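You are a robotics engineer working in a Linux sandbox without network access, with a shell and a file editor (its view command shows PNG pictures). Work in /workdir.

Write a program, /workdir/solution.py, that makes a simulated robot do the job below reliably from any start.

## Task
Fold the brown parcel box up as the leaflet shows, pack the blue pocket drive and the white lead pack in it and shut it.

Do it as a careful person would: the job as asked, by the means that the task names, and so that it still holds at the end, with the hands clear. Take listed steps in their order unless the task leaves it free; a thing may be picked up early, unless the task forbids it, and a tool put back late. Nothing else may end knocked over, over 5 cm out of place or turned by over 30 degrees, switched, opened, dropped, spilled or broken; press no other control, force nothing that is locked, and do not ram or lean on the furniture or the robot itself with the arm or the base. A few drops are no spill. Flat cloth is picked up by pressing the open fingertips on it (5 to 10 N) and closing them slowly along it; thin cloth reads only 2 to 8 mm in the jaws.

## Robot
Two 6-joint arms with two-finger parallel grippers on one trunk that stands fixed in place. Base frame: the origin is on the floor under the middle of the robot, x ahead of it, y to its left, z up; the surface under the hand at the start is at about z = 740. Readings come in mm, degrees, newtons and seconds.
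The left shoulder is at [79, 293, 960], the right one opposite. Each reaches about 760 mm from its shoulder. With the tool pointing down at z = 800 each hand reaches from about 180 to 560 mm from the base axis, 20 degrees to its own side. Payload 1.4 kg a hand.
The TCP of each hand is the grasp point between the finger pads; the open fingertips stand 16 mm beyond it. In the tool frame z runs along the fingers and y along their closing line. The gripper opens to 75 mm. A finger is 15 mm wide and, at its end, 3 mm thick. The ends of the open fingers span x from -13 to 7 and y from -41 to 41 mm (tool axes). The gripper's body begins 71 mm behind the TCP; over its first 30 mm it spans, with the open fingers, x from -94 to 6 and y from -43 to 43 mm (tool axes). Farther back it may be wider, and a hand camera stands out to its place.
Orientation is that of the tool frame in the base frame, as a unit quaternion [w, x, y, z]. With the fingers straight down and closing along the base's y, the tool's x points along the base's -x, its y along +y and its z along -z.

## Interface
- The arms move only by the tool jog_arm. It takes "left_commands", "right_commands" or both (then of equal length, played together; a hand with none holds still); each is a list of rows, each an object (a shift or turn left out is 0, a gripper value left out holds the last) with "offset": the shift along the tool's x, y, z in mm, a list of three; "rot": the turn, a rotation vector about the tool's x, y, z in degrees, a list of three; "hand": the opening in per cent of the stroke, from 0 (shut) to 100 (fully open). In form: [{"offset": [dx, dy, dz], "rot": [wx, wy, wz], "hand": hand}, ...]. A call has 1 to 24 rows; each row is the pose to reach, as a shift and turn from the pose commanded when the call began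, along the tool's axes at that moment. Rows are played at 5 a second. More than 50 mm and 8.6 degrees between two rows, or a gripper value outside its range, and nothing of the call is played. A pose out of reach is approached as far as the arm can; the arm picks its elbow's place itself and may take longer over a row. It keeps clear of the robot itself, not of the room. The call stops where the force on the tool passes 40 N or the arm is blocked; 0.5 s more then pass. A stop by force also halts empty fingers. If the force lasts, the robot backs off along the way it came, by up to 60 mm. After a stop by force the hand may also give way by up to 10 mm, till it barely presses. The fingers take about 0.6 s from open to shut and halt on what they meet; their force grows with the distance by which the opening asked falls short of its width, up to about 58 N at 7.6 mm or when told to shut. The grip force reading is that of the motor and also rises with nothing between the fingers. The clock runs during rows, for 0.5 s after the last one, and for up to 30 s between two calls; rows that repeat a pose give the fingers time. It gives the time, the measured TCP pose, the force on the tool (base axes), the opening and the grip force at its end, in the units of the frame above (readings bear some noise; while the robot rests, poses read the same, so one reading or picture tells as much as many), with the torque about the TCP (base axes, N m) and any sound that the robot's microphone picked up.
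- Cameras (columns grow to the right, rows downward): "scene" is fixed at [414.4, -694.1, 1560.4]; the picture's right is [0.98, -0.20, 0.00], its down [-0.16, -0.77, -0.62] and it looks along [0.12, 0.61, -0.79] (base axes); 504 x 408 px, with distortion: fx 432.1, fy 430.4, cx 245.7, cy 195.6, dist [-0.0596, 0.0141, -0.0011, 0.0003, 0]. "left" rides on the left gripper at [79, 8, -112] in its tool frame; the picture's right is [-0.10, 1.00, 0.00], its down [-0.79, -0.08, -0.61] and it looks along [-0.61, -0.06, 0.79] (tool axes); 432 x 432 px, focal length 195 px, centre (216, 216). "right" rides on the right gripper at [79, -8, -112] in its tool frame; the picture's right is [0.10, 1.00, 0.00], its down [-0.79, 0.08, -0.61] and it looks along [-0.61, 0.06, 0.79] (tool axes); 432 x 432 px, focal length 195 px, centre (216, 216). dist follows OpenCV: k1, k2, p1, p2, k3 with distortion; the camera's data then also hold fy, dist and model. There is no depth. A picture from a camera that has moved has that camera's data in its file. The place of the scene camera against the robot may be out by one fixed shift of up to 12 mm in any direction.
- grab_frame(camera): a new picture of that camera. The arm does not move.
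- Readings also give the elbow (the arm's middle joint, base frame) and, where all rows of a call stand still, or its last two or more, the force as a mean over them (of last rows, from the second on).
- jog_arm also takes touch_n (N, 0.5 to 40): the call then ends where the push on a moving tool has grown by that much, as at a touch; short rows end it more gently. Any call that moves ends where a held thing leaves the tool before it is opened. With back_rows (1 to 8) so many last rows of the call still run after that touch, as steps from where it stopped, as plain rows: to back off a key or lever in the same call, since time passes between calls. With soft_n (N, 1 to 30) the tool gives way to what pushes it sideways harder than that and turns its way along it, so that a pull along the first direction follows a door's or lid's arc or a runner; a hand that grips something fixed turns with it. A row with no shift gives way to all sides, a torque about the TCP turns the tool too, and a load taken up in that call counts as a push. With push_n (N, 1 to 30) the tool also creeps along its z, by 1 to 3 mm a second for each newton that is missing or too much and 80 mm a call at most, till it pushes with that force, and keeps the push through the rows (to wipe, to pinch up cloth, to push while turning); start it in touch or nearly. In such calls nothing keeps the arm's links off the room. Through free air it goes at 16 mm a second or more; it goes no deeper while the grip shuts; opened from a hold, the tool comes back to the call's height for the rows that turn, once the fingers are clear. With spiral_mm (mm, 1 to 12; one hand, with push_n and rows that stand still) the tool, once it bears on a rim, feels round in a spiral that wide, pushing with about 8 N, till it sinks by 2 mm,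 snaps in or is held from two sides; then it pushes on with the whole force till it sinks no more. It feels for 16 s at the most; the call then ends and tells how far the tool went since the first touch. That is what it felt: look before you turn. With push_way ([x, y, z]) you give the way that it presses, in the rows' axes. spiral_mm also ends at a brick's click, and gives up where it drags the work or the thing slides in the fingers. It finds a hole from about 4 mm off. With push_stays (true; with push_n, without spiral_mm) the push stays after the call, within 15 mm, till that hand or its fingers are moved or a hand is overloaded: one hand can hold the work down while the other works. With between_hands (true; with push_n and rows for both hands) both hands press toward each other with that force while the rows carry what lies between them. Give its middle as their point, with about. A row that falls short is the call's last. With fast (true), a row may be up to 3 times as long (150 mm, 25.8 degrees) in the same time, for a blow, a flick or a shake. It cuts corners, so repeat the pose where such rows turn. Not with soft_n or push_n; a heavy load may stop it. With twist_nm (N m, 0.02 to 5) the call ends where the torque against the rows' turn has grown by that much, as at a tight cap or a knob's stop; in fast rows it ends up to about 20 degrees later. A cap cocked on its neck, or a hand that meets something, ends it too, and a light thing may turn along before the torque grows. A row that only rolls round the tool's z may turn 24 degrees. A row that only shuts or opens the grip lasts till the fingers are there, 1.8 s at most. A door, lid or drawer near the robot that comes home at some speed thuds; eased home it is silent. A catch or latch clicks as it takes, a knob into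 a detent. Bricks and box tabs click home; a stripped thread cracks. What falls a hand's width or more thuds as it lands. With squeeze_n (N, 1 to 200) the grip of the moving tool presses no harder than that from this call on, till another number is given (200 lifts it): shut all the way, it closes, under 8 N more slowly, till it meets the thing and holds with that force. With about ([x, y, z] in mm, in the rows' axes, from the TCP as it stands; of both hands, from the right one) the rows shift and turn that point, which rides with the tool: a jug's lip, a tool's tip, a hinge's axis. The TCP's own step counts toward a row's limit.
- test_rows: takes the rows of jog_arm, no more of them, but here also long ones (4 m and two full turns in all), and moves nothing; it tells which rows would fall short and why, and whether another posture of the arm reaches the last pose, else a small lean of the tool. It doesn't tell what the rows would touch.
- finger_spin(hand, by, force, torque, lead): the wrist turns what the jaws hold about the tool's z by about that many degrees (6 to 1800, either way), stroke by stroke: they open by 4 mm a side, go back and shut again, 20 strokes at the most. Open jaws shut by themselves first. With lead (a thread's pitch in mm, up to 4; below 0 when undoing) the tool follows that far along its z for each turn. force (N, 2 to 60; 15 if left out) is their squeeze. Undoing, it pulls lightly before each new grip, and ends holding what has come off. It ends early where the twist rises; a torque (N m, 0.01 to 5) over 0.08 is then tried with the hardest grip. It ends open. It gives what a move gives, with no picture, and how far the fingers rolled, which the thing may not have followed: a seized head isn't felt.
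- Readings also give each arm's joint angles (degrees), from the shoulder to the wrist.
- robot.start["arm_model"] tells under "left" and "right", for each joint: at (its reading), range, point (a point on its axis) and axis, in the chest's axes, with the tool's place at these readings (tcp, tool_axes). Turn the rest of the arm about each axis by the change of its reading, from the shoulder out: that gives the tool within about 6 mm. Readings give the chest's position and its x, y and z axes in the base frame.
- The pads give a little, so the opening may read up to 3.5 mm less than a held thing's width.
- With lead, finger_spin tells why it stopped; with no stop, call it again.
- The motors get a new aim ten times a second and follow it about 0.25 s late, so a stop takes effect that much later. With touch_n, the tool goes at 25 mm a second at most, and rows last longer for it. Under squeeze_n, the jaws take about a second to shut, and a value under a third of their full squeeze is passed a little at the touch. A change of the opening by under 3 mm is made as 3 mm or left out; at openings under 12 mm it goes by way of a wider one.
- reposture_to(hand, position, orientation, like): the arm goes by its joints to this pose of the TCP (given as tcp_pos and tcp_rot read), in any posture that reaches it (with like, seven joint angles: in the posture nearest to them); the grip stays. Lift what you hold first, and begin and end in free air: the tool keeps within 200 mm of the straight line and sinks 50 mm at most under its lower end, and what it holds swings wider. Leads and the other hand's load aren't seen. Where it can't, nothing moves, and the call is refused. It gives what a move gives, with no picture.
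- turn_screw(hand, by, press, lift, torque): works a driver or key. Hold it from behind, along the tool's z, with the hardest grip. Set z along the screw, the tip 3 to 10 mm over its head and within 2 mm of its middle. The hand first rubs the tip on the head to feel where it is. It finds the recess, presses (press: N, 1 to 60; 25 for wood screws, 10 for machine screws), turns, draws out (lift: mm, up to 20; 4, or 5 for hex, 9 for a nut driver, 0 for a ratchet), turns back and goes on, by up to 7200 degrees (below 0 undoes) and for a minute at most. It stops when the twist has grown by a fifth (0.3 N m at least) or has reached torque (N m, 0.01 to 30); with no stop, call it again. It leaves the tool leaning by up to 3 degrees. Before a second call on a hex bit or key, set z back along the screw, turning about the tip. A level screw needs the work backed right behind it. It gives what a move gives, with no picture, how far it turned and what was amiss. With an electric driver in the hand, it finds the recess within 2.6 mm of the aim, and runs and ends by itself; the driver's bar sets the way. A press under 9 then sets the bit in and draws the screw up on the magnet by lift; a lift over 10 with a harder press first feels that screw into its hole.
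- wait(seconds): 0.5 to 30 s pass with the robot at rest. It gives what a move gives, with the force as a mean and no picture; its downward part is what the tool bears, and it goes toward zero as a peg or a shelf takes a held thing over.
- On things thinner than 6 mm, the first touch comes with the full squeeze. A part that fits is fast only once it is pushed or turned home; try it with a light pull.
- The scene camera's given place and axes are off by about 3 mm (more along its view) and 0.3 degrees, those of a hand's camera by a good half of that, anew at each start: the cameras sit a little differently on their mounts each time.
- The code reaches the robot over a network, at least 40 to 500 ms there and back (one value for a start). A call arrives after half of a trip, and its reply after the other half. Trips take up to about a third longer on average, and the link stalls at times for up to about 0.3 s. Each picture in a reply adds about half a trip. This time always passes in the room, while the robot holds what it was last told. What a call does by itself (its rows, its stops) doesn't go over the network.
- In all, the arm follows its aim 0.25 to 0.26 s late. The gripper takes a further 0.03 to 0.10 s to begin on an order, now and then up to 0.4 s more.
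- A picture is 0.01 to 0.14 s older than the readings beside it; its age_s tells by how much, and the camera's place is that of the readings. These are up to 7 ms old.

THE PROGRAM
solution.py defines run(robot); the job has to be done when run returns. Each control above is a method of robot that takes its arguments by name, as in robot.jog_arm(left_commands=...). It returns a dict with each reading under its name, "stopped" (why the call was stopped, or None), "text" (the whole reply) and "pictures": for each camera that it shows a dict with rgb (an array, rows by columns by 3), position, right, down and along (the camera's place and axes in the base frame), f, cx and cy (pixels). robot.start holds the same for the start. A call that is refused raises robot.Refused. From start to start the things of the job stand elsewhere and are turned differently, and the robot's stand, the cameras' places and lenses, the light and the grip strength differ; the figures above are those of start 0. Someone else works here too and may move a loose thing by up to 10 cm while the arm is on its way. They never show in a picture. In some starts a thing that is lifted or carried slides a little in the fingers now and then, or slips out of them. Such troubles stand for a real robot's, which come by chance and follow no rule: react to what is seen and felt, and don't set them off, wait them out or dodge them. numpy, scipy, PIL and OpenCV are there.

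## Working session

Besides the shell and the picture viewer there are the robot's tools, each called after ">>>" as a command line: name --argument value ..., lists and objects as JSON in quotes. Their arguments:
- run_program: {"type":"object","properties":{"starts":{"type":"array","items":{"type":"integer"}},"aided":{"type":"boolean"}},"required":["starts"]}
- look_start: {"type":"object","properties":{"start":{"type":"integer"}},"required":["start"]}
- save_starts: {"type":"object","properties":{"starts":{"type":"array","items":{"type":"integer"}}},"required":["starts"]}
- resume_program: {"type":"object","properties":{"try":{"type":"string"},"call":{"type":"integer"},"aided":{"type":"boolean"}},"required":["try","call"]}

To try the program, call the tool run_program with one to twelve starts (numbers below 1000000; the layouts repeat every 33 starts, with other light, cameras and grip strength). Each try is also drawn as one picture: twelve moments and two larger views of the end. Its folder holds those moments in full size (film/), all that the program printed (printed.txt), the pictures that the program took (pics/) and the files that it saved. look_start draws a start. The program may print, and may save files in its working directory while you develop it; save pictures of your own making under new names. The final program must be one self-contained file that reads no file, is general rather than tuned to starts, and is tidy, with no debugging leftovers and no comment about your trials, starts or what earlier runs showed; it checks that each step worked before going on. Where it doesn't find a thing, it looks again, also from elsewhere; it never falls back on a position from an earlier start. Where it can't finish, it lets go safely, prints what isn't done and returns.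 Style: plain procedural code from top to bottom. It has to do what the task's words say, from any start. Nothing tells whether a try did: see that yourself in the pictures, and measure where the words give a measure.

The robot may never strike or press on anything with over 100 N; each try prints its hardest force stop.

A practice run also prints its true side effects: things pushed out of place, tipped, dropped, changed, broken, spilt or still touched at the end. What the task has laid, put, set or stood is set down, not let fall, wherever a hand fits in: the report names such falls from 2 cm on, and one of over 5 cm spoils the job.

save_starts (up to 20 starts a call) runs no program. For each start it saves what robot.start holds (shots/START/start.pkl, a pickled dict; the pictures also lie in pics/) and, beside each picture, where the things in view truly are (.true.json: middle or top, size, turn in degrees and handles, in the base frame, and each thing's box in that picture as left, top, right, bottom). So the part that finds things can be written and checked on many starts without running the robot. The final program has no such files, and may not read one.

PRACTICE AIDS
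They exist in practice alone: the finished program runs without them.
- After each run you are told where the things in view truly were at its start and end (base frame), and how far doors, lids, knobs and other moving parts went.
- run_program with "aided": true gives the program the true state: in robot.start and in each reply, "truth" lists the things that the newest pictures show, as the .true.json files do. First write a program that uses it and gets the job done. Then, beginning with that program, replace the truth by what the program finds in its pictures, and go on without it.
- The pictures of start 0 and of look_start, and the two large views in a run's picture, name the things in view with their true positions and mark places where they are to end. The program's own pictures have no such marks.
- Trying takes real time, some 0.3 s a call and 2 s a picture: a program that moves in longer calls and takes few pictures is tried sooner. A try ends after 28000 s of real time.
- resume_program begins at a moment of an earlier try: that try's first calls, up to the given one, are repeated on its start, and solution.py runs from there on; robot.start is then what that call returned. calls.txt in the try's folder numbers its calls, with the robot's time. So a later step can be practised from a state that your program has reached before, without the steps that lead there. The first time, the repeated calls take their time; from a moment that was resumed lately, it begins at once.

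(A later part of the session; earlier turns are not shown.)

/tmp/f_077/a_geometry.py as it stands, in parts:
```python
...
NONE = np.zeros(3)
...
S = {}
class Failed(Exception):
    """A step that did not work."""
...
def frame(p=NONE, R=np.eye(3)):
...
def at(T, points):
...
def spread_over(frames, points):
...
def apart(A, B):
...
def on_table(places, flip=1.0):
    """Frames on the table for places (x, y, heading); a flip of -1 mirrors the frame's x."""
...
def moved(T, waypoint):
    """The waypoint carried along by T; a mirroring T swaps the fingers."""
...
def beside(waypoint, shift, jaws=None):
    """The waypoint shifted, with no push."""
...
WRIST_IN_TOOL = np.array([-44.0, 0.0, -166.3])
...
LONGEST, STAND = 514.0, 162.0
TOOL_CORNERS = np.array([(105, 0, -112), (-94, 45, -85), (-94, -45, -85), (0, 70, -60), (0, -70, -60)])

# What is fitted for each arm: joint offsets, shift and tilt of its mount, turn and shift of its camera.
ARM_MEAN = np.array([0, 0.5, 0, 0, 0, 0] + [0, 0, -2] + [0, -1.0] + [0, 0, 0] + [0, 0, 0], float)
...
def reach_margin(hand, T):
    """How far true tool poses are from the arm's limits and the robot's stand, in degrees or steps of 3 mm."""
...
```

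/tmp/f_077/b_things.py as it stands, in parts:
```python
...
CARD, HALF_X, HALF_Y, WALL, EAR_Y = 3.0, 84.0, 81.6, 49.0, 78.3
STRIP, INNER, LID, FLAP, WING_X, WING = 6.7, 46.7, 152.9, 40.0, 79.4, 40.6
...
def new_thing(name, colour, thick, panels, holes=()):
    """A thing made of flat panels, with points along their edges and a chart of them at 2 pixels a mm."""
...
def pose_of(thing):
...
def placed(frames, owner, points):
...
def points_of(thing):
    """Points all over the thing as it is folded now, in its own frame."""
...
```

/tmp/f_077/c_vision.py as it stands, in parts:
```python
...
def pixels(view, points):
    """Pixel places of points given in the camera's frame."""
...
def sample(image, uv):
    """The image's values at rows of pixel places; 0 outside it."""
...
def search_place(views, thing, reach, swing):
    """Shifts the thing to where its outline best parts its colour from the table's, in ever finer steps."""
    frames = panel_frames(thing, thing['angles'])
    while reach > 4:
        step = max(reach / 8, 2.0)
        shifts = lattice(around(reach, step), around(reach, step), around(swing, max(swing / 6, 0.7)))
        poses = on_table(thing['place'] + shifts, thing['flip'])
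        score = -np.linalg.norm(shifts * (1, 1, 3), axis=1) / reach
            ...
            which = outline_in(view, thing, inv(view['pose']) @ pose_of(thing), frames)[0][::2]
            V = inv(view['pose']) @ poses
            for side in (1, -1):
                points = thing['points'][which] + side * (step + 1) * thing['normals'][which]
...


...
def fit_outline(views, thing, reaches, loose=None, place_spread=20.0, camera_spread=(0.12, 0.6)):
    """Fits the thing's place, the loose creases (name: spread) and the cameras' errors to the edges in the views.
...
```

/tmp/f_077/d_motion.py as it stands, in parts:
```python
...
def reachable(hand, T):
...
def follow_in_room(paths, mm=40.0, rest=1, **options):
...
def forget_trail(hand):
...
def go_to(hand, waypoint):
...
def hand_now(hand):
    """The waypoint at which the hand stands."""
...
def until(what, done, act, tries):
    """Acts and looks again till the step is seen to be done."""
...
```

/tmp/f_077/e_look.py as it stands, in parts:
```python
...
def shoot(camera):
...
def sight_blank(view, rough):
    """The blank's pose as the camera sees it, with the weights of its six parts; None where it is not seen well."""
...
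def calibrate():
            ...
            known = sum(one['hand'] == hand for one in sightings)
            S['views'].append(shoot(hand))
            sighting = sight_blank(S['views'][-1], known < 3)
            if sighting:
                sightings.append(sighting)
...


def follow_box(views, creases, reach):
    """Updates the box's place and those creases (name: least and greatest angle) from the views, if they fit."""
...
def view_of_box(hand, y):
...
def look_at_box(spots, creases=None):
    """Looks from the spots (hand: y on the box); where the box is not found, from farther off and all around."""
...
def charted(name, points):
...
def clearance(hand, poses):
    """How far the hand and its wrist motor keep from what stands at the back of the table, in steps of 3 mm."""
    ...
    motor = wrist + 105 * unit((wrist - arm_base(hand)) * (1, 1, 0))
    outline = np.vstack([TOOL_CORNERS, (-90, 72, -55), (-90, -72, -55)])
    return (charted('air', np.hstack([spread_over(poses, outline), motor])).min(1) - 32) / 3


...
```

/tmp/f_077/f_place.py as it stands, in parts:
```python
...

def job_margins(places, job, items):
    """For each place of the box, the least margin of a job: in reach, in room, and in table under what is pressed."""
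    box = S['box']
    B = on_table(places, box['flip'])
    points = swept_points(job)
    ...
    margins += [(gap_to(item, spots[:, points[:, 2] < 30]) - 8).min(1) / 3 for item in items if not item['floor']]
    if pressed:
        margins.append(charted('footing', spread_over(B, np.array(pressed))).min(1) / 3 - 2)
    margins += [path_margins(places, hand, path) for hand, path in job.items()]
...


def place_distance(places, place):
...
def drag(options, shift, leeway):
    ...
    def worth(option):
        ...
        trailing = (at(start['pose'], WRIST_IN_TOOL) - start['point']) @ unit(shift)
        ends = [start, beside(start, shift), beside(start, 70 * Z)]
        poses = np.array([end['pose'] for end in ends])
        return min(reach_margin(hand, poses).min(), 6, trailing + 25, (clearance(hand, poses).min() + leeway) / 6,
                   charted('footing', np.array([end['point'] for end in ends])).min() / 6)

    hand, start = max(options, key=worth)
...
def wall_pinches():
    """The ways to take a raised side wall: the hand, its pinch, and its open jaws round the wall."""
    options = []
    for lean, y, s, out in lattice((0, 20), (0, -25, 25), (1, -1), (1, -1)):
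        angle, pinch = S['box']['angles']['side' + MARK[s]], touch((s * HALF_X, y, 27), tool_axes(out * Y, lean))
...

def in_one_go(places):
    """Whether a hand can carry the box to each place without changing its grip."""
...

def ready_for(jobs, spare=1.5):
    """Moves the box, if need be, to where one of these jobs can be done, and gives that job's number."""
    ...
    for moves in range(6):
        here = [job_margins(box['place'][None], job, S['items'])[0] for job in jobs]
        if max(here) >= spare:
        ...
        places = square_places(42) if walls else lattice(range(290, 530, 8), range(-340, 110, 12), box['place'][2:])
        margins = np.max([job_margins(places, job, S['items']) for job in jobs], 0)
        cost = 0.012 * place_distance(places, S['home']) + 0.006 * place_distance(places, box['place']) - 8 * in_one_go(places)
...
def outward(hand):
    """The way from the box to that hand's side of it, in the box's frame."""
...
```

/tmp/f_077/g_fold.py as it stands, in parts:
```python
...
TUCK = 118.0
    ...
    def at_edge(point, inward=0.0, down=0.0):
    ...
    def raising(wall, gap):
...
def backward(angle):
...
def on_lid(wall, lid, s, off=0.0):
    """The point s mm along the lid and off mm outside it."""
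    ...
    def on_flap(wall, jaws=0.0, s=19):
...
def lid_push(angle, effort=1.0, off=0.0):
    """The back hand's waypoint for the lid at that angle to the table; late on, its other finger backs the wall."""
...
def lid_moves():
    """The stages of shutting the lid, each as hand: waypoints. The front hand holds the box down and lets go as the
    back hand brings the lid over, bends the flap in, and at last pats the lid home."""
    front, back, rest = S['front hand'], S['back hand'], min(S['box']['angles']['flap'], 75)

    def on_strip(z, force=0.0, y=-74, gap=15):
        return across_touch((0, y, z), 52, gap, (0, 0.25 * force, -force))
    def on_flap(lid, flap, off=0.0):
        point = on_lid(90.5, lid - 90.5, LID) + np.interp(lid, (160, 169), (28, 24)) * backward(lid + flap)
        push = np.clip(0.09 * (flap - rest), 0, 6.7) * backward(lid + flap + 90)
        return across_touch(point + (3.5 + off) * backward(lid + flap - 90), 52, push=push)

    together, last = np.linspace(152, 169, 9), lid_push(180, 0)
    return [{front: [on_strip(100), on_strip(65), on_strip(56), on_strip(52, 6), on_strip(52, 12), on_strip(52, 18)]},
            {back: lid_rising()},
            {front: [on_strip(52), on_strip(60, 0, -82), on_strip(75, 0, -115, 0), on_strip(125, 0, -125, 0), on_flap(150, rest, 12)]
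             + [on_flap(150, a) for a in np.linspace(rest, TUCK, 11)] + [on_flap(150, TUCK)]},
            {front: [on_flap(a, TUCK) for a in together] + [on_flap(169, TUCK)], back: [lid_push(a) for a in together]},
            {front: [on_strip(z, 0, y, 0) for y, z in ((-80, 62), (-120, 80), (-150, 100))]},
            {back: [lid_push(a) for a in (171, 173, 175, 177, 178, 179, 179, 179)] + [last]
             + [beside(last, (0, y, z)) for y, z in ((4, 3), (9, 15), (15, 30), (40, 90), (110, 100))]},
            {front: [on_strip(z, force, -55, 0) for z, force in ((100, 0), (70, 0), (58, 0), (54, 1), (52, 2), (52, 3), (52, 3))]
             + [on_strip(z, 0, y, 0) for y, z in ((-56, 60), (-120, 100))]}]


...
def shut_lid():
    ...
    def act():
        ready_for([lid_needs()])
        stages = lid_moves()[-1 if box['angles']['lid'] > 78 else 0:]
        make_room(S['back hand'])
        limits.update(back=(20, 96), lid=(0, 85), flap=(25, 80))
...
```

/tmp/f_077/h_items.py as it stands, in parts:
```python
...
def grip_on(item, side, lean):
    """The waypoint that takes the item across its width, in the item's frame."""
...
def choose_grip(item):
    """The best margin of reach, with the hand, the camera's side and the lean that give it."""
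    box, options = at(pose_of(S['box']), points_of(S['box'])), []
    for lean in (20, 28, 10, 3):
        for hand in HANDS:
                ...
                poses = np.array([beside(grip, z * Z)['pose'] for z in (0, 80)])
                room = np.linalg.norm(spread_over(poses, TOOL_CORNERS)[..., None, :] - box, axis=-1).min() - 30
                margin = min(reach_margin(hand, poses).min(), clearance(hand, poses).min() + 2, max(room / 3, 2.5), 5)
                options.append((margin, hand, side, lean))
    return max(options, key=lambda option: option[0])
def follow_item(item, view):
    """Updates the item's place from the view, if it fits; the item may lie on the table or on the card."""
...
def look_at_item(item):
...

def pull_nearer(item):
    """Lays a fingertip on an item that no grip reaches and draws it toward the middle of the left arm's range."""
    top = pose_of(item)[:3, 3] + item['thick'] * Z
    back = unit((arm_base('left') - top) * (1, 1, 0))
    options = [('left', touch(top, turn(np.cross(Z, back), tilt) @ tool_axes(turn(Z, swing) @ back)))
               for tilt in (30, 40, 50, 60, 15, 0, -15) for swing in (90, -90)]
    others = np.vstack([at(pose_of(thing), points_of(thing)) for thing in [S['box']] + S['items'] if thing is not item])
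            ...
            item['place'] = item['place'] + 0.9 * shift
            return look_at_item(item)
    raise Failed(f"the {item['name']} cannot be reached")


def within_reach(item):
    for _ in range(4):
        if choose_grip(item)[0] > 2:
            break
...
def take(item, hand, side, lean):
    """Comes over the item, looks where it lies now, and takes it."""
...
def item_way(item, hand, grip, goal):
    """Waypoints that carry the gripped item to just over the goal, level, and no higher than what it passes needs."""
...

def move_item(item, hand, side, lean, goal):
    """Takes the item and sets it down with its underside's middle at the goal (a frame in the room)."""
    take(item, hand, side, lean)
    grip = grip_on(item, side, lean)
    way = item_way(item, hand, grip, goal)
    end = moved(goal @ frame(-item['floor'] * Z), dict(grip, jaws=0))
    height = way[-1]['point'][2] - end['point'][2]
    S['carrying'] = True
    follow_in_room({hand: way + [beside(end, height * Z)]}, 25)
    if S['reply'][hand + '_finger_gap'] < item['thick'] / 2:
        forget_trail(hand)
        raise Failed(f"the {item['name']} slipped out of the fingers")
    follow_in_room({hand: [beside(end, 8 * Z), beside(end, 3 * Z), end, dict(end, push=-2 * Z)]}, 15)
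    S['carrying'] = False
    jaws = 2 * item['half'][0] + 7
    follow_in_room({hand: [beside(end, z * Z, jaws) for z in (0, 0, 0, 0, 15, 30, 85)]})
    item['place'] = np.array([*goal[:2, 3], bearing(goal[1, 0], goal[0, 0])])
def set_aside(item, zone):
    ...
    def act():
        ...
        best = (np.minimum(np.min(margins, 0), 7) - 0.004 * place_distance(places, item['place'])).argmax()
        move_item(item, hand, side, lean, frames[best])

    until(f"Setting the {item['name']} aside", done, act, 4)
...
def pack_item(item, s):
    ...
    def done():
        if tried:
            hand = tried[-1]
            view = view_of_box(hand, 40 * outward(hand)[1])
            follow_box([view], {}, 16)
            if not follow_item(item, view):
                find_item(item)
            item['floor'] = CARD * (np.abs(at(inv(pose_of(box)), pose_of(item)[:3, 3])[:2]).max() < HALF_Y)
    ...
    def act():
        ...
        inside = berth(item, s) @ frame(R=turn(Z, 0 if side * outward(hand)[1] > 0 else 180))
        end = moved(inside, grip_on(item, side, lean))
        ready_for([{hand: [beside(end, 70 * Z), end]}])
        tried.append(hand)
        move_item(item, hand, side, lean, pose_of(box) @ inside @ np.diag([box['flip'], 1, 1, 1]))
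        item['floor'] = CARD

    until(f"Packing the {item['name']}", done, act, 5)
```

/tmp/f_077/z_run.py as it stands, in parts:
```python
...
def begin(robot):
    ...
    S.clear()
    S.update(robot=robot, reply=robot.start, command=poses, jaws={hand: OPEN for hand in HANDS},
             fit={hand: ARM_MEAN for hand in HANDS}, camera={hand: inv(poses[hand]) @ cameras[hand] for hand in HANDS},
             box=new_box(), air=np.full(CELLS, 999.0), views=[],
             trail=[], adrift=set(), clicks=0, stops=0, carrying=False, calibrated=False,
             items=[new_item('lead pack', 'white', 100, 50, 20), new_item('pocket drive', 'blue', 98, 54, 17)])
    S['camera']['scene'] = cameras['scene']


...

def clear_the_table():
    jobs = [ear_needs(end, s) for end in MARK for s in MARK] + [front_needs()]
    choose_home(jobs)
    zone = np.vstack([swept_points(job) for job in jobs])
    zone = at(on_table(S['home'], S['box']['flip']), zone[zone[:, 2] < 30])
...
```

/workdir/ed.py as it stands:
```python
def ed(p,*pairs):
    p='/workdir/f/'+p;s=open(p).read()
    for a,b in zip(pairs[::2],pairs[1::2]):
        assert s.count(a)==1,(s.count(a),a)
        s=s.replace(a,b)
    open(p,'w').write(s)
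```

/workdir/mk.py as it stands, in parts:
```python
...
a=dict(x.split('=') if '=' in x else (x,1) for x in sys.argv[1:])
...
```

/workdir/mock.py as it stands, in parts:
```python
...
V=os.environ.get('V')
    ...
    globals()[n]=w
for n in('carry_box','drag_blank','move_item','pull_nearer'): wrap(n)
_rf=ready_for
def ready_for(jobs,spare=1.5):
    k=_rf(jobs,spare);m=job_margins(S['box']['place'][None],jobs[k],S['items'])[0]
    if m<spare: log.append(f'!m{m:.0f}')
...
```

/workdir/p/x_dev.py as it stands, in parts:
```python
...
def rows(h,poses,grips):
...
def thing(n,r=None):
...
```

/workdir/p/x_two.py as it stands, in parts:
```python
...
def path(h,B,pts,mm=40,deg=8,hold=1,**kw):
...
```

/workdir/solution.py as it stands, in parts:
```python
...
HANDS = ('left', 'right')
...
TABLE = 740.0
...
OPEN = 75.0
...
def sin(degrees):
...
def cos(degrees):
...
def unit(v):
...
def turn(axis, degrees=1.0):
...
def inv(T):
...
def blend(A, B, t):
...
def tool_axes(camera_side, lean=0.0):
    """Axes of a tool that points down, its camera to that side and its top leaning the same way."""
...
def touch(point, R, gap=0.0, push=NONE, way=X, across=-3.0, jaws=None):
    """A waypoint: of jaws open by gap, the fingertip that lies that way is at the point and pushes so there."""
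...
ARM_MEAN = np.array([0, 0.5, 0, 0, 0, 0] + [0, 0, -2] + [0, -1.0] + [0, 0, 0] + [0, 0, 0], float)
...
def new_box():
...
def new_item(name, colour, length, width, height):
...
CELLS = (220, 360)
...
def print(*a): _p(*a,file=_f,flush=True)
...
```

```bash
cd /workdir; python3 - <<'E'
from ed import ed
ed('a_geometry.py',
"""TOOL_CORNERS = np.array([(105, 0, -112), (-94, 45, -85), (-94, -45, -85), (0, 70, -60), (0, -70, -60)])
""","""TOOL_CORNERS = np.array([(105, 0, -112), (-94, 45, -85), (-94, -45, -85), (0, 70, -60), (0, -70, -60)])
TOOL_OUTLINE = np.vstack([TOOL_CORNERS, (-90, 72, -55), (-90, -72, -55)])
""")
ed('e_look.py',
"""    outline = np.vstack([TOOL_CORNERS, (-90, 72, -55), (-90, -72, -55)])
    return (charted('air', np.hstack([spread_over(poses, outline), motor])).min(1) - 32) / 3
""","""    return (charted('air', np.hstack([spread_over(poses, TOOL_OUTLINE), motor])).min(1) - 32) / 3
""",
"""            S['views'].append(shoot(hand))
            sighting = sight_blank(S['views'][-1], known < 3)
""","""            view = shoot(hand)
            S['views'].append({key: view[key] for key in ('f', 'cx', 'cy', 'hand', 'read', 'table')})
            sighting = sight_blank(view, known < 3)
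""")
ed('f_place.py',
'''def job_margins(places, job, items):
    """For each place of the box, the least margin of a job: in reach, in room, and in table under what is pressed."""
    box = S['box']
''','''def headroom(places, poses):
    """For each place of the box, how well a hand that comes down to these poses passes it, in steps of 3 mm."""
    body = spread_over(poses, np.vstack([TOOL_OUTLINE, WRIST_IN_TOOL, (-45, 0, -70), (0, 35, 0), (0, -35, 0)])).reshape(-1, 3)
    box = points_of(S['box'])
    high = spread_over(on_table(places, S['box']['flip']), np.vstack([box[box[:, 2] > 15], NONE]))
    offsets = body[:, None] - high[:, None]
    offsets[..., 2] = np.maximum(offsets[..., 2], 0)
    return (np.linalg.norm(offsets, axis=-1).min((1, 2)) - 24) / 3


def job_margins(places, job, items):
    """For each place of the box, the least margin of a job: in reach, in room, and in table under what is pressed."""
    if len(places) > 400:
        return np.concatenate([job_margins(part, job, items) for part in np.array_split(places, len(places) // 400 + 1)])
    box = S['box']
''',
"""    if pressed:
""","""    margins += [np.maximum(headroom(places, item['grip'][None]), -2) for item in items if 'grip' in item]
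    if pressed:
""",
"""        ends = [start, beside(start, shift), beside(start, 70 * Z)]
        poses = np.array([end['pose'] for end in ends])
        return min(reach_margin(hand, poses).min(), 6, trailing + 25, (clearance(hand, poses).min() + leeway) / 6,
                   charted('footing', np.array([end['point'] for end in ends])).min() / 6)
""","""        ends = [start, beside(start, shift / 2), beside(start, shift), beside(start, 70 * Z)]
        poses = np.array([end['pose'] for end in ends])
        return min(reach_margin(hand, poses).min(), 6, trailing + 25, (clearance(hand, poses).min() + leeway) / 6,
                   charted('footing', np.array([end['point'] for end in ends])).min() / 6,
                   headroom(S['box']['place'][None], poses)[0] + leeway - 2)
""")
ed('h_items.py',
"""    box, options = at(pose_of(S['box']), points_of(S['box'])), []
""","""    options = []
""",
"""                room = np.linalg.norm(spread_over(poses, TOOL_CORNERS)[..., None, :] - box, axis=-1).min() - 30
                margin = min(reach_margin(hand, poses).min(), clearance(hand, poses).min() + 2, max(room / 3, 2.5), 5)
""","""                room = np.interp(headroom(S['box']['place'][None], poses)[0], (-8, 1.5, 5), (2.1, 3, 5))
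                margin = min(reach_margin(hand, poses).min(), clearance(hand, poses).min() + 2, room)
""",
'''def move_item(item, hand, side, lean, goal):
    """Takes the item and sets it down with its underside's middle at the goal (a frame in the room)."""
    take(item, hand, side, lean)
    grip = grip_on(item, side, lean)
    way = item_way(item, hand, grip, goal)
    end = moved(goal @ frame(-item['floor'] * Z), dict(grip, jaws=0))
    height = way[-1]['point'][2] - end['point'][2]
    S['carrying'] = True
    follow_in_room({hand: way + [beside(end, height * Z)]}, 25)
    if S['reply'][hand + '_finger_gap'] < item['thick'] / 2:
        forget_trail(hand)
        raise Failed(f"the {item['name']} slipped out of the fingers")
    follow_in_room({hand: [beside(end, 8 * Z), beside(end, 3 * Z), end, dict(end, push=-2 * Z)]}, 15)
    S['carrying'] = False
    jaws = 2 * item['half'][0] + 7
''','''def carry_item(item, hand, side, lean, goal):
    """Takes the item and brings it over the goal (a frame in the room for its underside's middle)."""
    take(item, hand, side, lean)
    grip = grip_on(item, side, lean)
    way = item_way(item, hand, grip, goal)
    end = moved(goal @ frame(-item['floor'] * Z), dict(grip, jaws=0))
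    S['carrying'] = True
    follow_in_room({hand: way + [beside(end, (way[-1]['point'] - end['point'])[2] * Z)]}, 25)
    if S['reply'][hand + '_finger_gap'] < item['thick'] / 2:
        forget_trail(hand)
        raise Failed(f"the {item['name']} slipped out of the fingers")


def set_down(item, hand, side, lean, goal):
    """Lowers the carried item to the goal, and lets go once it is down."""
    end = moved(goal @ frame(-item['floor'] * Z), dict(grip_on(item, side, lean), jaws=0))
    height = (hand_now(hand)['point'] - end['point'])[2]
    follow_in_room({hand: [beside(end, z * Z) for z in (height, height, 8, 3, 0)] + [dict(end, push=-2 * Z)]}, 15)
    if (hand_now(hand)['point'] - end['point'])[2] > 9:
        raise Failed(f"the {item['name']} did not go down to its place")
    S['carrying'] = False
    jaws = 2 * item['half'][0] + 7
''',
"""        move_item(item, hand, side, lean, frames[best])
""","""        carry_item(item, hand, side, lean, frames[best])
        set_down(item, hand, side, lean, frames[best])
""",
"""            hand = tried[-1]
            view = view_of_box(hand, 40 * outward(hand)[1])
            follow_box([view], {}, 16)
            if not follow_item(item, view):
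""","""            hand, y = tried[-1], 40 * outward(tried[-1])[1]
            look_at_box({hand: y})
            if not follow_item(item, view_of_box(hand, y)):
""",
"""        end = moved(inside, grip_on(item, side, lean))
        ready_for([{hand: [beside(end, 70 * Z), end]}])
        tried.append(hand)
        move_item(item, hand, side, lean, pose_of(box) @ inside @ np.diag([box['flip'], 1, 1, 1]))
        item['floor'] = CARD
""","""        grip, unmirrored = grip_on(item, side, lean), inside @ np.diag([box['flip'], 1, 1, 1])
        tried.append(hand)
        job = {hand: [beside(moved(inside, grip), z * Z) for z in (70, 0)]}
        ready_for([job], next_grips=[] if item['floor'] else [moved(pose_of(item), grip)['pose']])
        carry_item(item, hand, side, lean, pose_of(box) @ unmirrored)
        aim = pose_of(box)
        if not follow_box([shoot(hand)], {}, 32) or apart(aim, pose_of(box))[0] > 25:
            raise Failed('the box lay elsewhere')
        set_down(item, hand, side, lean, pose_of(box) @ unmirrored)
        item['floor'] = CARD
""")
ed('f_place.py',
"def job_margins(places, job, items):","def job_margins(places, job, items, next_grips=()):",
"""        return np.concatenate([job_margins(part, job, items) for part in np.array_split(places, len(places) // 400 + 1)])
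""","""        parts = np.array_split(places, len(places) // 400 + 1)
        return np.concatenate([job_margins(part, job, items, next_grips) for part in parts])
""",
"""    margins += [np.maximum(headroom(places, item['grip'][None]), -2) for item in items if 'grip' in item]
""","""    margins += [np.maximum(headroom(places, pose[None]), -2) for pose in next_grips]
""",
"def ready_for(jobs, spare=1.5):","def ready_for(jobs, spare=1.5, next_grips=()):",
"here = [job_margins(box['place'][None], job, S['items'])[0] for job in jobs]","here = [job_margins(box['place'][None], job, S['items'], next_grips)[0] for job in jobs]",
"margins = np.max([job_margins(places, job, S['items']) for job in jobs], 0)","margins = np.max([job_margins(places, job, S['items'], next_grips) for job in jobs], 0)")
ed('z_run.py',
"""def clear_the_table():
""","""def clear_the_table():
    for item in S['items']:
        until(f"Reaching the {item['name']}", lambda: choose_grip(item)[0] > 2, lambda: within_reach(item), 2)
""")
ed('g_fold.py',
"""    front, back, rest = S['front hand'], S['back hand'], min(S['box']['angles']['flap'], 75)
""","""    front, back, rest = S['front hand'], S['back hand'], min(S['box']['angles']['flap'], 75)
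    sag = 5.0 * (S['box']['angles']['lid'] >= 18)
""",
"""        point = on_lid(90.5, lid - 90.5, LID) + np.interp(lid, (160, 169), (28, 24)) * backward(lid + flap)
""","""        wall, lid = 90.5 - sag, lid + sag * (169 - lid) / 38
        point = on_lid(wall, lid - wall, LID) + np.interp(lid, (160, 169), (28, 24)) * backward(lid + flap)
""",
"""            {back: [lid_push(a) for a in (171, 173, 175, 177, 178, 179, 179, 179)] + [last]
             + [beside(last, (0, y, z)) for y, z in ((4, 3), (9, 15), (15, 30), (40, 90), (110, 100))]},
            {front: [on_strip(z, force, -55, 0) for z, force in ((100, 0), (70, 0), (58, 0), (54, 1), (52, 2), (52, 3), (52, 3))]
             + [on_strip(z, 0, y, 0) for y, z in ((-56, 60), (-120, 100))]}]
""","""            {back: [lid_push(a) for a in (171, 173, 175, 177, 178, 179, 179)]},
            {front: [on_strip(z, force, -55, 0) for z, force in ((100, 0), (70, 0), (58, 0), (54, 1), (52, 2), (52, 3), (52, 3))]},
            {back: [last] + [beside(last, (0, y, z)) for y, z in ((4, 3), (9, 15), (15, 30), (40, 90), (110, 100))]},
            {front: [on_strip(z, 0, y, 0) for y, z in ((-56, 60), (-120, 100))]}]
""",
"""        stages = lid_moves()[-1 if box['angles']['lid'] > 78 else 0:]
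""","""        stages = lid_moves()[-3::2] if box['angles']['lid'] > 78 else lid_moves()
""")
E
sed -i "s/for n in('carry_box','drag_blank','move_item','pull_nearer')/for n in('carry_box','drag_blank','set_down','pull_nearer')/; s/^def ready_for(jobs,spare=1.5):/def ready_for(jobs,spare=1.5,next_grips=()):/; s/k=_rf(jobs,spare);m=job_margins(S\['box'\]\['place'\]\[None\],jobs\[k\],S\['items'\])/k=_rf(jobs,spare,next_grips);m=job_margins(S['box']['place'][None],jobs[k],S['items'],next_grips)/" mock.py; grep -n "k < 2" f/g_fold.py; sed -n '/^def shut_lid/,$p' f/g_fold.py
```

```text
512:            for hand, path in stage.items() if k < 2 else ():
def shut_lid():
    box = S['box']
    limits = {name: (box['angles'][name] - 18, box['angles'][name] + 8) for name in ('back', 'lid')}

    def done():
        if 'flap' in limits:
            views = [view_of_box(S['front hand'], -160), view_of_box(S['back hand'], 240)]
            box['angles'].update(back=88.0, lid=91.0, flap=89.0)
            if follow_box(views, {'lid': (70, 95)}, 32) and box['angles']['lid'] > 78:
                return box['angles']['lid'] > 87
            box['angles'].update(back=52.0, lid=40.0, flap=45.0)
        look_with_both(limits, -160, 260)
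        return False

    def act():
        ready_for([lid_needs()])
        stages = lid_moves()[-3::2] if box['angles']['lid'] > 78 else lid_moves()
        make_room(S['back hand'])
        limits.update(back=(20, 96), lid=(0, 85), flap=(25, 80))
        for k, stage in enumerate(stages):
            for hand, path in stage.items() if k < 2 else ():
                go_to(hand, path[0])
            follow(stage)
        box['angles'].update(back=88.0, lid=91.0, flap=89.0)

    until('Shutting the lid', done, act, 4)
```

```bash
cd /workdir; python3 - <<'E'
from ed import ed
ed('g_fold.py',
"""            for hand, path in stage.items() if k < 2 else ():
                go_to(hand, path[0])
""","""            for hand in set(stage).difference(*stages[:k]):
                go_to(hand, stage[hand][0])
""")
E
python3 t20.py >/dev/null 2>&1; /usr/bin/time -v python3 mock.py 34 36 49 63 2>&1 | grep -v "^\s" ; /usr/bin/time -v python3 mock.py 49 2>&1 | grep "Maximum res"
```

```text
bash: line 391: /usr/bin/time: No such file or directory
```

```bash
cd /workdir; echo "import resource;print('rss',resource.getrusage(resource.RUSAGE_SELF).ru_maxrss//1000)" >> mock.py; (python3 mock.py 34 36 49 63 > /tmp/m1.txt 2>&1 &) ; python3 mock.py 54 64 40 41 55 > /tmp/m2.txt 2>&1; sleep 5; cat /tmp/m1.txt /tmp/m2.txt
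```

```text
54 |1 pull_[542 69 75] set_d[440 210 45] set_d[290 210 45] home[388 -84 180] |2 |3 carry[388 -84 180] |4 |5 |6 |7 set_d[425 -88 0] set_d[353 -88 0] |8  t 1030 pics 78 cpu 13
64 |1 home[412 -120 186] |2 drag_[402 -148 213] carry[388 -156 186] |3 |4 carry[404 -108 186] |5 |6 |7 set_d[441 -108 -174] set_d[370 -116 6] |8 carry[412 -96 174]  t 1014 pics 77 cpu 15
40 |1 home[396 -84 180] |2 drag_[386 -76 188] carry[388 -108 174] carry[372 -120 174] |3 carry[396 -84 180] |4 |5 |6 |7 set_d[433 -88 0] set_d[361 -88 0] |8 carry[396 -84 174]  t 1083 pics 78 cpu 19
41 |1 home[388 -96 0] |2 drag_[378 -112 356] carry[356 -108 354] |3 carry[380 -108 360] |4 |5 carry[388 -96 366] |6 carry[364 -48 348] |7 carry[380 -96 354] set_d[417 -96 -6] carry[380 -96 366] set_d[345 -96 6] |8 {'l:carry_item:123<act:195<pack_item:202': -2, 'l:travel:94<carry_box:150<w:55': -6} t 1125 pics 80 cpu 23
55 |1 pull_[538 141 160] home[428 -108 186] |2 drag_[402 -172 210] carry[420 -240 222] carry[404 -288 222] |3 carry[436 -120 186] carry[420 -108 186] |4 |5 carry[492 -96 162] carry[476 -72 162] |6 carry[428 -108 186] |7 set_d[465 -108 6] set_d[394 -116 6] |8 carry[428 -84 174] {'l:carry_item:123<act:195<pack_item:202': -2} t 1259 pics 84 cpu 27
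rss 172
```

```bash
cd /workdir; sleep 15; cat /tmp/m1.txt; (python3 mock.py 33 35 37 38 39 42 43 44 45 46 47 48 > /tmp/m1.txt 2>&1 &) ; python3 mock.py 50 51 52 53 56 57 58 59 60 61 62 65 > /tmp/m2.txt 2>&1; sleep 20; cat /tmp/m1.txt /tmp/m2.txt | sed 's/|2.*|6/../'
```

```text
Reaching the pocket drive: the pocket drive cannot be reached.
Reaching the pocket drive: the pocket drive cannot be reached.
34 |1 pull_[641 91 40] FAILED Reaching the pocket drive did not work  t 23 pics 4 cpu 0
36 |1 home[428 -132 6] |2 drag_[418 -172 19] carry[396 -168 6] |3 |4 |5 carry[364 -168 6] carry[380 -132 12] carry[412 -132 6] carry[412 -132 12] |6 carry[348 48 6] !m0 |7 carry[428 -132 6] set_d[464 -124 6] carry[412 -120 6] set_d[377 -120 6] |8  t 1238 pics 82 cpu 30
49 |1 pull_[455 231 170] pull_[569 191 170] pull_[523 218 170] set_d[455 360 165] set_d[560 300 165] home[468 24 180] |2 drag_[458 -220 171] carry[468 -276 222] carry[452 -276 222] carry[452 108 222] !m4 |3 carry[492 24 186] carry[460 24 174] carry[484 24 174] carry[452 24 186] |4 carry[468 24 180] |5 carry[516 -24 168] carry[500 -24 168] !m4 carry[508 -72 162] carry[516 -48 162] !m2 !m2 |6 carry[452 -12 186] |7 set_d[489 -12 6] set_d[418 -20 6] |8  t 1541 pics 95 cpu 58
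63 |1 set_d[425 210 15] set_d[305 210 30] home[364 -84 180] |2 drag_[330 -148 172] carry[372 -108 174] carry[348 -120 174] |3 carry[396 -96 174] carry[356 -84 180] |4 carry[372 -84 180] |5 carry[356 -84 174] |6 |7 set_d[392 -92 -6] set_d[321 -84 -6] |8  t 1117 pics 82 cpu 29
rss 170
Reaching the pocket drive: the pocket drive cannot be reached.
Reaching the pocket drive: the pocket drive cannot be reached.
33 |1 FAILED Reaching the pocket drive did not work  t 7 pics 2 cpu 0
35 |1 home[388 -84 180] .. |7 set_d[416 -92 -6] set_d[345 -84 -6] |8  t 1076 pics 78 cpu 26
37 |1 home[388 -84 180] .. |7 set_d[425 -88 0] set_d[353 -88 0] |8  t 1004 pics 74 cpu 8
38 |1 set_d[500 195 150] home[396 -84 180] .. |7 set_d[433 -88 0] set_d[361 -88 0] |8 carry[396 -84 174]  t 1040 pics 77 cpu 12
39 |1 set_d[380 210 120] home[396 -84 180] .. |7 set_d[433 -88 0] set_d[361 -88 0] |8 carry[396 -84 174]  t 1068 pics 78 cpu 17
42 |1 pull_[399 298 65] home[388 -84 180] .. |7 set_d[425 -88 0] set_d[353 -88 0] |8 carry[388 -84 174]  t 1030 pics 77 cpu 9
43 |1 home[380 -96 180] .. |7 set_d[417 -100 0] set_d[345 -100 0] |8 carry[380 -96 174]  t 983 pics 75 cpu 8
Reaching the pocket drive: the pocket drive cannot be reached.
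Reaching the pocket drive: the pocket drive cannot be reached.
44 |1 pull_[600 182 140] FAILED Reaching the pocket drive did not work {'BINcall:5<travel:104<view_from:23': 12} t 25 pics 4 cpu 0
45 |1 pull_[473 249 140] set_d[545 135 60] home[396 -84 180] .. |7 set_d[433 -88 0] set_d[361 -88 0] |8 carry[396 -84 174]  t 1082 pics 81 cpu 21
46 |1 home[388 -84 180] .. |7 set_d[425 -88 0] set_d[353 -88 0] |8  t 990 pics 75 cpu 8
47 |1 home[388 -84 180] .. |7 carry[356 -60 180] set_d[393 -64 0] set_d[321 -64 0] |8  t 1056 pics 76 cpu 15
48 |1 home[388 -84 180] .. |7 set_d[416 -92 -6] set_d[345 -84 -6] |8  t 1013 pics 76 cpu 11
rss 173
50 |1 home[388 -84 180] .. |7 set_d[425 -88 0] set_d[353 -88 0] |8  t 1015 pics 76 cpu 15
51 |1 set_d[320 210 60] home[388 -84 180] .. |7 set_d[425 -88 0] set_d[353 -88 0] |8  t 1027 pics 77 cpu 16
52 |1 home[388 -84 180] .. |7 set_d[425 -88 0] set_d[353 -88 0] |8 carry[388 -84 174]  t 1027 pics 76 cpu 9
53 |1 set_d[260 375 15] set_d[455 375 105] home[372 96 180] .. carry[372 0 186] |7 set_d[409 0 6] set_d[338 -8 6] |8  t 1141 pics 81 cpu 25
56 |1 pull_[475 175 170] home[404 -84 180] .. |7 set_d[432 -92 -6] set_d[361 -84 -6] |8  t 1063 pics 80 cpu 20
57 |1 set_d[320 195 180] home[388 -84 180] .. |7 set_d[425 -88 180] set_d[353 -88 0] |8  t 1015 pics 76 cpu 11
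58 |1 set_d[470 285 165] set_d[575 225 15] home[444 -24 180] .. carry[452 -48 180] |7 set_d[489 -52 0] set_d[417 -52 0] |8  t 1260 pics 83 cpu 35
59 |1 pull_[506 88 5] set_d[410 210 60] set_d[530 270 75] home[388 -84 180] .. |7 set_d[425 -88 0] set_d[353 -88 0] |8 carry[388 -84 174]  t 1088 pics 80 cpu 19
60 |1 pull_[510 144 25] home[388 -96 186] .. |7 set_d[417 -100 0] set_d[345 -100 0] |8 carry[388 -84 174] {'BINcall:5<travel:104<view_from:23': 9} t 1069 pics 80 cpu 17
61 |1 home[396 -84 180] .. |7 set_d[433 -88 0] set_d[361 -88 0] |8  t 1019 pics 76 cpu 14
62 |1 home[388 -132 180] .. |7 set_d[409 -148 0] set_d[337 -148 0] |8 carry[380 -96 174]  t 1017 pics 77 cpu 15
65 |1 home[388 -84 180] .. |7 set_d[425 -88 0] set_d[353 -88 0] |8 carry[388 -84 174]  t 1024 pics 76 cpu 9
rss 134
```

```bash
cd /workdir; python3 - <<'E'
from ed import ed
ed('z_run.py',
"""    for item in S['items']:
        until(f"Reaching the {item['name']}", lambda: choose_grip(item)[0] > 2, lambda: within_reach(item), 2)
""","")
ed('h_items.py',
'''def pull_nearer(item):
    """Lays a fingertip on an item that no grip reaches and draws it toward the middle of the left arm's range."""
''','''def pull_nearer(item):
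    """Lays a fingertip on an item that no grip reaches and draws it toward the middle of the left arm's range.

    Where the box is in the way of that, it moves the box instead."""
''',
"""            return look_at_item(item)
    raise Failed(f"the {item['name']} cannot be reached")
""","""            return look_at_item(item)
    start = max((start for _, start in options), key=lambda start: min(reach_margin('left', start['pose']), 6))
    ready_for([{}], 8, [beside(start, d * back)['pose'] for d in (0, 60, 120)])
""",
"""            pull_nearer(item)
    return choose_grip(item)[1:]
""","""            pull_nearer(item)
    margin, *grip = choose_grip(item)
    if margin < 0:
        raise Failed(f"the {item['name']} cannot be reached")
    return grip
""",
"""    for _ in range(4):
        if choose_grip""","""    for _ in range(5):
        if choose_grip""")
E
(python3 mock.py 33 34 36 42 44 45 49 > /tmp/m1.txt 2>&1 &) ; python3 mock.py 54 55 56 58 59 60 63 > /tmp/m2.txt 2>&1; sleep 30; cat /tmp/m1.txt /tmp/m2.txt | sed 's/|2.*|6/../'
```

```text
33 |1 home[396 -84 180] .. |7 set_d[433 -88 0] pull_[562 145 115] set_d[361 -88 0] |8 carry[396 -84 174]  t 1031 pics 78 cpu 9
34 |1 set_d[485 285 90] home[444 -12 180] .. carry[452 -24 186] |7 set_d[489 -24 6] pull_[603 99 40] set_d[418 -32 6] |8 carry[444 -12 180]  t 1303 pics 86 cpu 43
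36 |1 home[428 -132 6] .. carry[348 48 6] !m0 |7 carry[428 -132 6] set_d[464 -124 6] carry[412 -120 6] set_d[377 -120 6] |8  t 1238 pics 82 cpu 29
42 |1 home[388 -84 180] .. |7 set_d[425 -88 0] pull_[408 242 65] set_d[353 -88 0] |8 carry[388 -84 174]  t 1026 pics 77 cpu 8
44 |1 home[388 -120 180] .. |7 set_d[425 -124 0] pull_[535 187 140] set_d[353 -124 0] |8 carry[388 -96 174]  t 1039 pics 78 cpu 9
45 |1 set_d[440 195 60] home[396 -84 180] .. |7 set_d[433 -88 0] pull_[473 249 140] set_d[361 -88 0] |8 carry[396 -84 174]  t 1085 pics 81 cpu 21
49 |1 pull_[455 231 170] set_d[455 345 165] home[468 24 180] .. carry[452 -12 186] |7 set_d[489 -12 6] pull_[569 191 170] pull_[455 215 170] set_d[418 -20 6] |8  t 1527 pics 94 cpu 47
rss 170
54 |1 set_d[440 210 45] pull_[468 105 75] set_d[290 210 45] home[388 -84 180] .. |7 set_d[425 -88 0] set_d[353 -88 0] |8  t 1032 pics 78 cpu 12
55 |1 home[436 -48 180] .. carry[436 -48 180] |7 pull_[538 141 160] set_d[473 -52 0] set_d[401 -52 0] |8  t 1209 pics 82 cpu 24
56 |1 home[404 -96 180] .. |7 set_d[432 -104 -6] pull_[475 175 170] set_d[361 -96 -6] |8  t 1059 pics 80 cpu 20
58 |1 set_d[470 285 165] set_d[575 225 15] home[444 -24 180] .. carry[452 -48 180] |7 set_d[489 -52 0] set_d[417 -52 0] |8  t 1260 pics 83 cpu 35
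59 |1 set_d[515 150 60] home[388 -84 180] .. |7 set_d[425 -88 0] pull_[506 88 5] set_d[353 -88 0] |8 carry[388 -84 174]  t 1063 pics 79 cpu 16
60 |1 home[388 -96 186] .. |7 set_d[417 -100 0] pull_[510 144 25] set_d[345 -100 0] |8 carry[388 -84 174]  t 1062 pics 80 cpu 16
63 |1 set_d[425 210 15] set_d[305 210 30] home[364 -84 180] .. |7 set_d[392 -92 -6] set_d[321 -84 -6] |8  t 1117 pics 82 cpu 25
rss 140
```

```bash
cd /workdir; python3 - <<'E'
from ed import ed
ed('z_run.py',
"""    S.update(robot=robot, reply=robot.start, command=poses, jaws={hand: OPEN for hand in HANDS},
             fit={hand: ARM_MEAN for hand in HANDS}, camera={hand: inv(poses[hand]) @ cameras[hand] for hand in HANDS},
             box=new_box(), air=np.full(CELLS, 999.0), views=[],
             trail=[], adrift=set(), clicks=0, stops=0, carrying=False, calibrated=False,
             items=[new_item('lead pack', 'white', 100, 50, 20), new_item('pocket drive', 'blue', 98, 54, 17)])
    S['camera']['scene'] = cameras['scene']
""","""    S.update(robot=robot, reply=robot.start, command=poses, jaws={hand: OPEN for hand in HANDS})
    S.update(trail=[], adrift=set(), clicks=0, stops=0, carrying=False)
    S.update(calibrated=False, fit={hand: ARM_MEAN for hand in HANDS}, views=[], air=np.full(CELLS, 999.0))
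    S['camera'] = {'scene': cameras['scene'], **{hand: inv(poses[hand]) @ cameras[hand] for hand in HANDS}}
    S['box'] = new_box()
    S['items'] = [new_item('lead pack', 'white', 100, 50, 20), new_item('pocket drive', 'blue', 98, 54, 17)]
""")
E
python3 mk.py final; awk 'length>120{print FILENAME": "FNR": "length}' f/[a-h]*.py f/z*.py | wc -l;  awk 'length>120{print FILENAME":"FNR": "$0}' f/[a-h]*.py f/z*.py; python3 -m pyflakes solution.py 2>&1 | head
```

```text
18
f/b_things.py:65:     return dict(new_thing(name, colour, height, {'body': (None, None, None, outline)}), half=np.array([width, length]) / 2)
f/c_vision.py:126:                 ahead = placed(frames, thing['owner'][which], points) @ V[:, :3, :3].transpose(0, 2, 1) + V[:, None, :3, 3]
f/c_vision.py:127:                 score += side * sample(view['table'] + view['floor'] - view[thing['colour']], pixels(view, ahead)).sum(1)
f/c_vision.py:191:             matches.append((thing['owner'][which][found], points[found], (uv + off[:, None] * across)[found], across[found]))
f/d_motion.py:26:             rows[hand] += [(reachable(hand, blend(a[0], b[0], t)), a[1] + t * (b[1] - a[1])) for t in np.arange(1, n + 1) / n]
f/d_motion.py:38:         S['trail'].append({hand: [(S['command'][hand], S['jaws'][hand])] + path[:max(done - 2, 0) if stop or short else done]
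f/e_look.py:18:     options = [touch((*(point + shift * toward)[:2], TABLE + height), tool_axes(unit(side) + swing * toward, lean), jaws=OPEN)
f/e_look.py:115:     if fit_outline([view], blank, (6, 3))[0] < 0.6 or np.abs(blank['place'] - rough_place).max() > 4 or misfits.max() > 12:
f/f_place.py:27:     body = spread_over(poses, np.vstack([TOOL_OUTLINE, WRIST_IN_TOOL, (-45, 0, -70), (0, 35, 0), (0, -35, 0)])).reshape(-1, 3)
f/f_place.py:169:         cost = 0.012 * place_distance(places, S['home']) + 0.006 * place_distance(places, box['place']) - 8 * in_one_go(places)
f/g_fold.py:140:         point = hinge + np.interp(angle, (100, 140), (35, 25)) * along + (1.5 + 13 * max(cos(angle), 0) + 12 * abs(sin(angle))) * off
f/g_fold.py:235:     feel = [at_edge(edge - 8 * Y, 0, down)] * 5 + [at_edge(edge, force, down) for force in (0, 3, 6, 8, 8, 8, 10 - down)]
f/g_fold.py:267:                   (*np.maximum(rest, (91, 38, 12)), 5, 7), (90, 62, 14, 3, 10), (81, 78, 15, -2, 9), (87, 90, 18, 1, 10)]
f/g_fold.py:274:         over += [raising(wall, OPEN) for wall in np.linspace(rest[0] - 8, 88, 8)] + [raising(88, gap) for gap in (60, 48, 40)]
f/g_fold.py:384:     return np.array([0, HALF_Y, CARD / 2]) + WALL * backward(wall) + s * backward(wall + lid) + off * backward(wall + lid - 90)
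f/g_fold.py:478:             {front: [on_strip(52), on_strip(60, 0, -82), on_strip(75, 0, -115, 0), on_strip(125, 0, -125, 0), on_flap(150, rest, 12)]
f/g_fold.py:483:             {front: [on_strip(z, force, -55, 0) for z, force in ((100, 0), (70, 0), (58, 0), (54, 1), (52, 2), (52, 3), (52, 3))]},
f/h_items.py:105:     ways = [[frame(np.append((start + t * (goal - start))[:2, 3], TABLE), turn(Z, t * angle) @ start[:3, :3]) for t in shares]
python3.13: No module named pyflakes
```

```bash
cd /workdir; python3 - <<'E'
from ed import ed
ed('b_things.py',
"""    return dict(new_thing(name, colour, height, {'body': (None, None, None, outline)}), half=np.array([width, length]) / 2)
""","""    item = new_thing(name, colour, height, {'body': (None, None, None, outline)})
    return dict(item, half=np.array([width, length]) / 2)
""")
ed('c_vision.py',
"""            V = inv(view['pose']) @ poses
""","""            V, background = inv(view['pose']) @ poses, view['table'] + view['floor'] - view[thing['colour']]
""",
"""                ahead = placed(frames, thing['owner'][which], points) @ V[:, :3, :3].transpose(0, 2, 1) + V[:, None, :3, 3]
                score += side * sample(view['table'] + view['floor'] - view[thing['colour']], pixels(view, ahead)).sum(1)
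""","""                ahead = spread_over(V, placed(frames, thing['owner'][which], points))
                score += side * sample(background, pixels(view, ahead)).sum(1)
""",
"""            matches.append((thing['owner'][which][found], points[found], (uv + off[:, None] * across)[found], across[found]))
""","""            matches.append([part[found] for part in (thing['owner'][which], points, uv + off[:, None] * across, across)])
""".replace("            matches.append([part[found] for part in (thing['owner'][which], points, uv + off[:, None] * across, across)])\n",
"""            edges = uv + off[:, None] * across
            matches.append((thing['owner'][which][found], points[found], edges[found], across[found]))
"""))
ed('d_motion.py',
"""            rows[hand] += [(reachable(hand, blend(a[0], b[0], t)), a[1] + t * (b[1] - a[1])) for t in np.arange(1, n + 1) / n]
""","""            for t in np.arange(1, n + 1) / n:
                rows[hand].append((reachable(hand, blend(a[0], b[0], t)), a[1] + t * (b[1] - a[1])))
""",
"""        S['trail'].append({hand: [(S['command'][hand], S['jaws'][hand])] + path[:max(done - 2, 0) if stop or short else done]
                           for hand, path in rows.items()})
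""","""        sure = max(done - 2, 0) if stop or short else done
        S['trail'].append({hand: [(S['command'][hand], S['jaws'][hand])] + path[:sure] for hand, path in rows.items()})
""")
ed('e_look.py',
"""    options = [touch((*(point + shift * toward)[:2], TABLE + height), tool_axes(unit(side) + swing * toward, lean), jaws=OPEN)
""","""    spot = np.array([*point[:2], TABLE + height])
    options = [touch(spot + shift * toward, tool_axes(unit(side) + swing * toward, lean), jaws=OPEN)
""",
"""    if fit_outline([view], blank, (6, 3))[0] < 0.6 or np.abs(blank['place'] - rough_place).max() > 4 or misfits.max() > 12:
""","""    match = fit_outline([view], blank, (6, 3))[0]
    if match < 0.6 or np.abs(blank['place'] - rough_place).max() > 4 or misfits.max() > 12:
""")
ed('f_place.py',
"""    body = spread_over(poses, np.vstack([TOOL_OUTLINE, WRIST_IN_TOOL, (-45, 0, -70), (0, 35, 0), (0, -35, 0)])).reshape(-1, 3)
""","""    body = np.vstack([TOOL_OUTLINE, WRIST_IN_TOOL, (-45, 0, -70), (0, 35, 0), (0, -35, 0)])
""",
"""    offsets = body[:, None] - high[:, None]
""","""    offsets = spread_over(poses, body).reshape(-1, 1, 3) - high[:, None]
""",
"""        cost = 0.012 * place_distance(places, S['home']) + 0.006 * place_distance(places, box['place']) - 8 * in_one_go(places)
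        best = (np.minimum(margins, spare + 4.5) + 2 * np.minimum(margins, spare + 1) - cost).argmax()
""","""        worth = np.minimum(margins, spare + 4.5) + 2 * np.minimum(margins, spare + 1) + 8 * in_one_go(places)
        cost = 0.012 * place_distance(places, S['home']) + 0.006 * place_distance(places, box['place'])
        best = (worth - cost).argmax()
""")
ed('g_fold.py',
"""        point = hinge + np.interp(angle, (100, 140), (35, 25)) * along + (1.5 + 13 * max(cos(angle), 0) + 12 * abs(sin(angle))) * off
""","""        point = hinge + np.interp(angle, (100, 140), (35, 25)) * along
        point += (1.5 + 13 * max(cos(angle), 0) + 12 * abs(sin(angle))) * off
""",
"""    feel = [at_edge(edge - 8 * Y, 0, down)] * 5 + [at_edge(edge, force, down) for force in (0, 3, 6, 8, 8, 8, 10 - down)]
""","""    feel = [at_edge(edge - 8 * Y, 0, down)] * 5
    feel += [at_edge(edge, force, down) for force in (0, 3, 6, 8, 8, 8, 10 - down)]
""",
"""                  (*np.maximum(rest, (91, 38, 12)), 5, 7), (90, 62, 14, 3, 10), (81, 78, 15, -2, 9), (87, 90, 18, 1, 10)]
""","""                  (*np.maximum(rest, (91, 38, 12)), 5, 7), (90, 62, 14, 3, 10), (81, 78, 15, -2, 9),
                  (87, 90, 18, 1, 10)]
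""",
"""        over += [raising(wall, OPEN) for wall in np.linspace(rest[0] - 8, 88, 8)] + [raising(88, gap) for gap in (60, 48, 40)]
""","""        over += [raising(wall, OPEN) for wall in np.linspace(rest[0] - 8, 88, 8)]
        over += [raising(88, gap) for gap in (60, 48, 40)]
""",
"""    return np.array([0, HALF_Y, CARD / 2]) + WALL * backward(wall) + s * backward(wall + lid) + off * backward(wall + lid - 90)
""","""    crease = np.array([0, HALF_Y, CARD / 2]) + WALL * backward(wall)
    return crease + s * backward(wall + lid) + off * backward(wall + lid - 90)
""",
"""    together, last = np.linspace(152, 169, 9), lid_push(180, 0)
""","""    together, last = np.linspace(152, 169, 9), lid_push(180, 0)
    release = [on_strip(52), on_strip(60, 0, -82), on_strip(75, 0, -115, 0), on_strip(125, 0, -125, 0)]
    bend = [on_flap(150, rest, 12)] + [on_flap(150, a) for a in np.linspace(rest, TUCK, 11)] + [on_flap(150, TUCK)]
    pat = [on_strip(z, force, -55, 0) for z, force in ((100, 0), (70, 0), (58, 0), (54, 1), (52, 2), (52, 3), (52, 3))]
""",
"""            {front: [on_strip(52), on_strip(60, 0, -82), on_strip(75, 0, -115, 0), on_strip(125, 0, -125, 0), on_flap(150, rest, 12)]
             + [on_flap(150, a) for a in np.linspace(rest, TUCK, 11)] + [on_flap(150, TUCK)]},
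""","""            {front: release + bend},
""",
"""            {front: [on_strip(z, force, -55, 0) for z, force in ((100, 0), (70, 0), (58, 0), (54, 1), (52, 2), (52, 3), (52, 3))]},
""","""            {front: pat},
""")
ed('h_items.py',
"""    ways = [[frame(np.append((start + t * (goal - start))[:2, 3], TABLE), turn(Z, t * angle) @ start[:3, :3]) for t in shares]
            for angle in (spin, spin - 360 * np.sign(spin))]
""","""    ways = [[frame(np.append((start + t * (goal - start))[:2, 3], TABLE), turn(Z, t * angle) @ start[:3, :3])
             for t in shares] for angle in (spin, spin - 360 * np.sign(spin))]
""")
E
awk 'length>120{print FILENAME":"FNR": "$0}' f/[a-h]*.py f/z*.py; python3 mock.py 37 34; python3 mk.py final; python3 - <<'E'
import ast,builtins
src=open('/workdir/solution.py').read();t=ast.parse(src)
defs=[n.name for n in t.body if isinstance(n,ast.FunctionDef)]
import re
print([d for d in defs if len(re.findall(r'\b'+d+r'\b',src))<2], len(defs), len(set(defs)), len(src.splitlines()))
consts=set(re.findall(r'\b[A-Z][A-Z_]{2,}\b',src));print([c for c in consts if len(re.findall(r'\b'+c+r'\b',src))<2])
E
cat > /tmp/mon.sh <<'E'
while true; do echo $(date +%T) $(free -m | awk '/Mem/{print $3}') $(ps -eo rss,args --sort=-rss | head -4 | tail -3 | awk '{printf "%d ", $1/1000}'); sleep 20; done
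E
nohup bash /tmp/mon.sh > /tmp/mon.log 2>&1 &
```

```text
37 |1 home[388 -84 180] |2 |3 carry[388 -84 180] |4 |5 |6 |7 set_d[425 -88 0] set_d[353 -88 0] |8  t 1004 pics 74 cpu 6
34 |1 set_d[485 285 90] home[444 -12 180] |2 drag_[434 -184 170] carry[460 -168 138] carry[452 -168 138] carry[412 60 210] carry[420 84 222] |3 carry[452 -12 180] |4 |5 carry[500 -72 162] carry[484 -72 162] !m4 !m4 |6 carry[452 -24 186] |7 set_d[489 -24 6] pull_[603 99 40] set_d[418 -32 6] |8 carry[444 -12 180]  t 1303 pics 86 cpu 37
rss 133
[] 158 158 1943
['INTER_LINEAR', 'CHAIN_APPROX_SIMPLE', 'RETR_EXTERNAL', 'MORPH_OPEN', 'MORPH_CLOSE']
```

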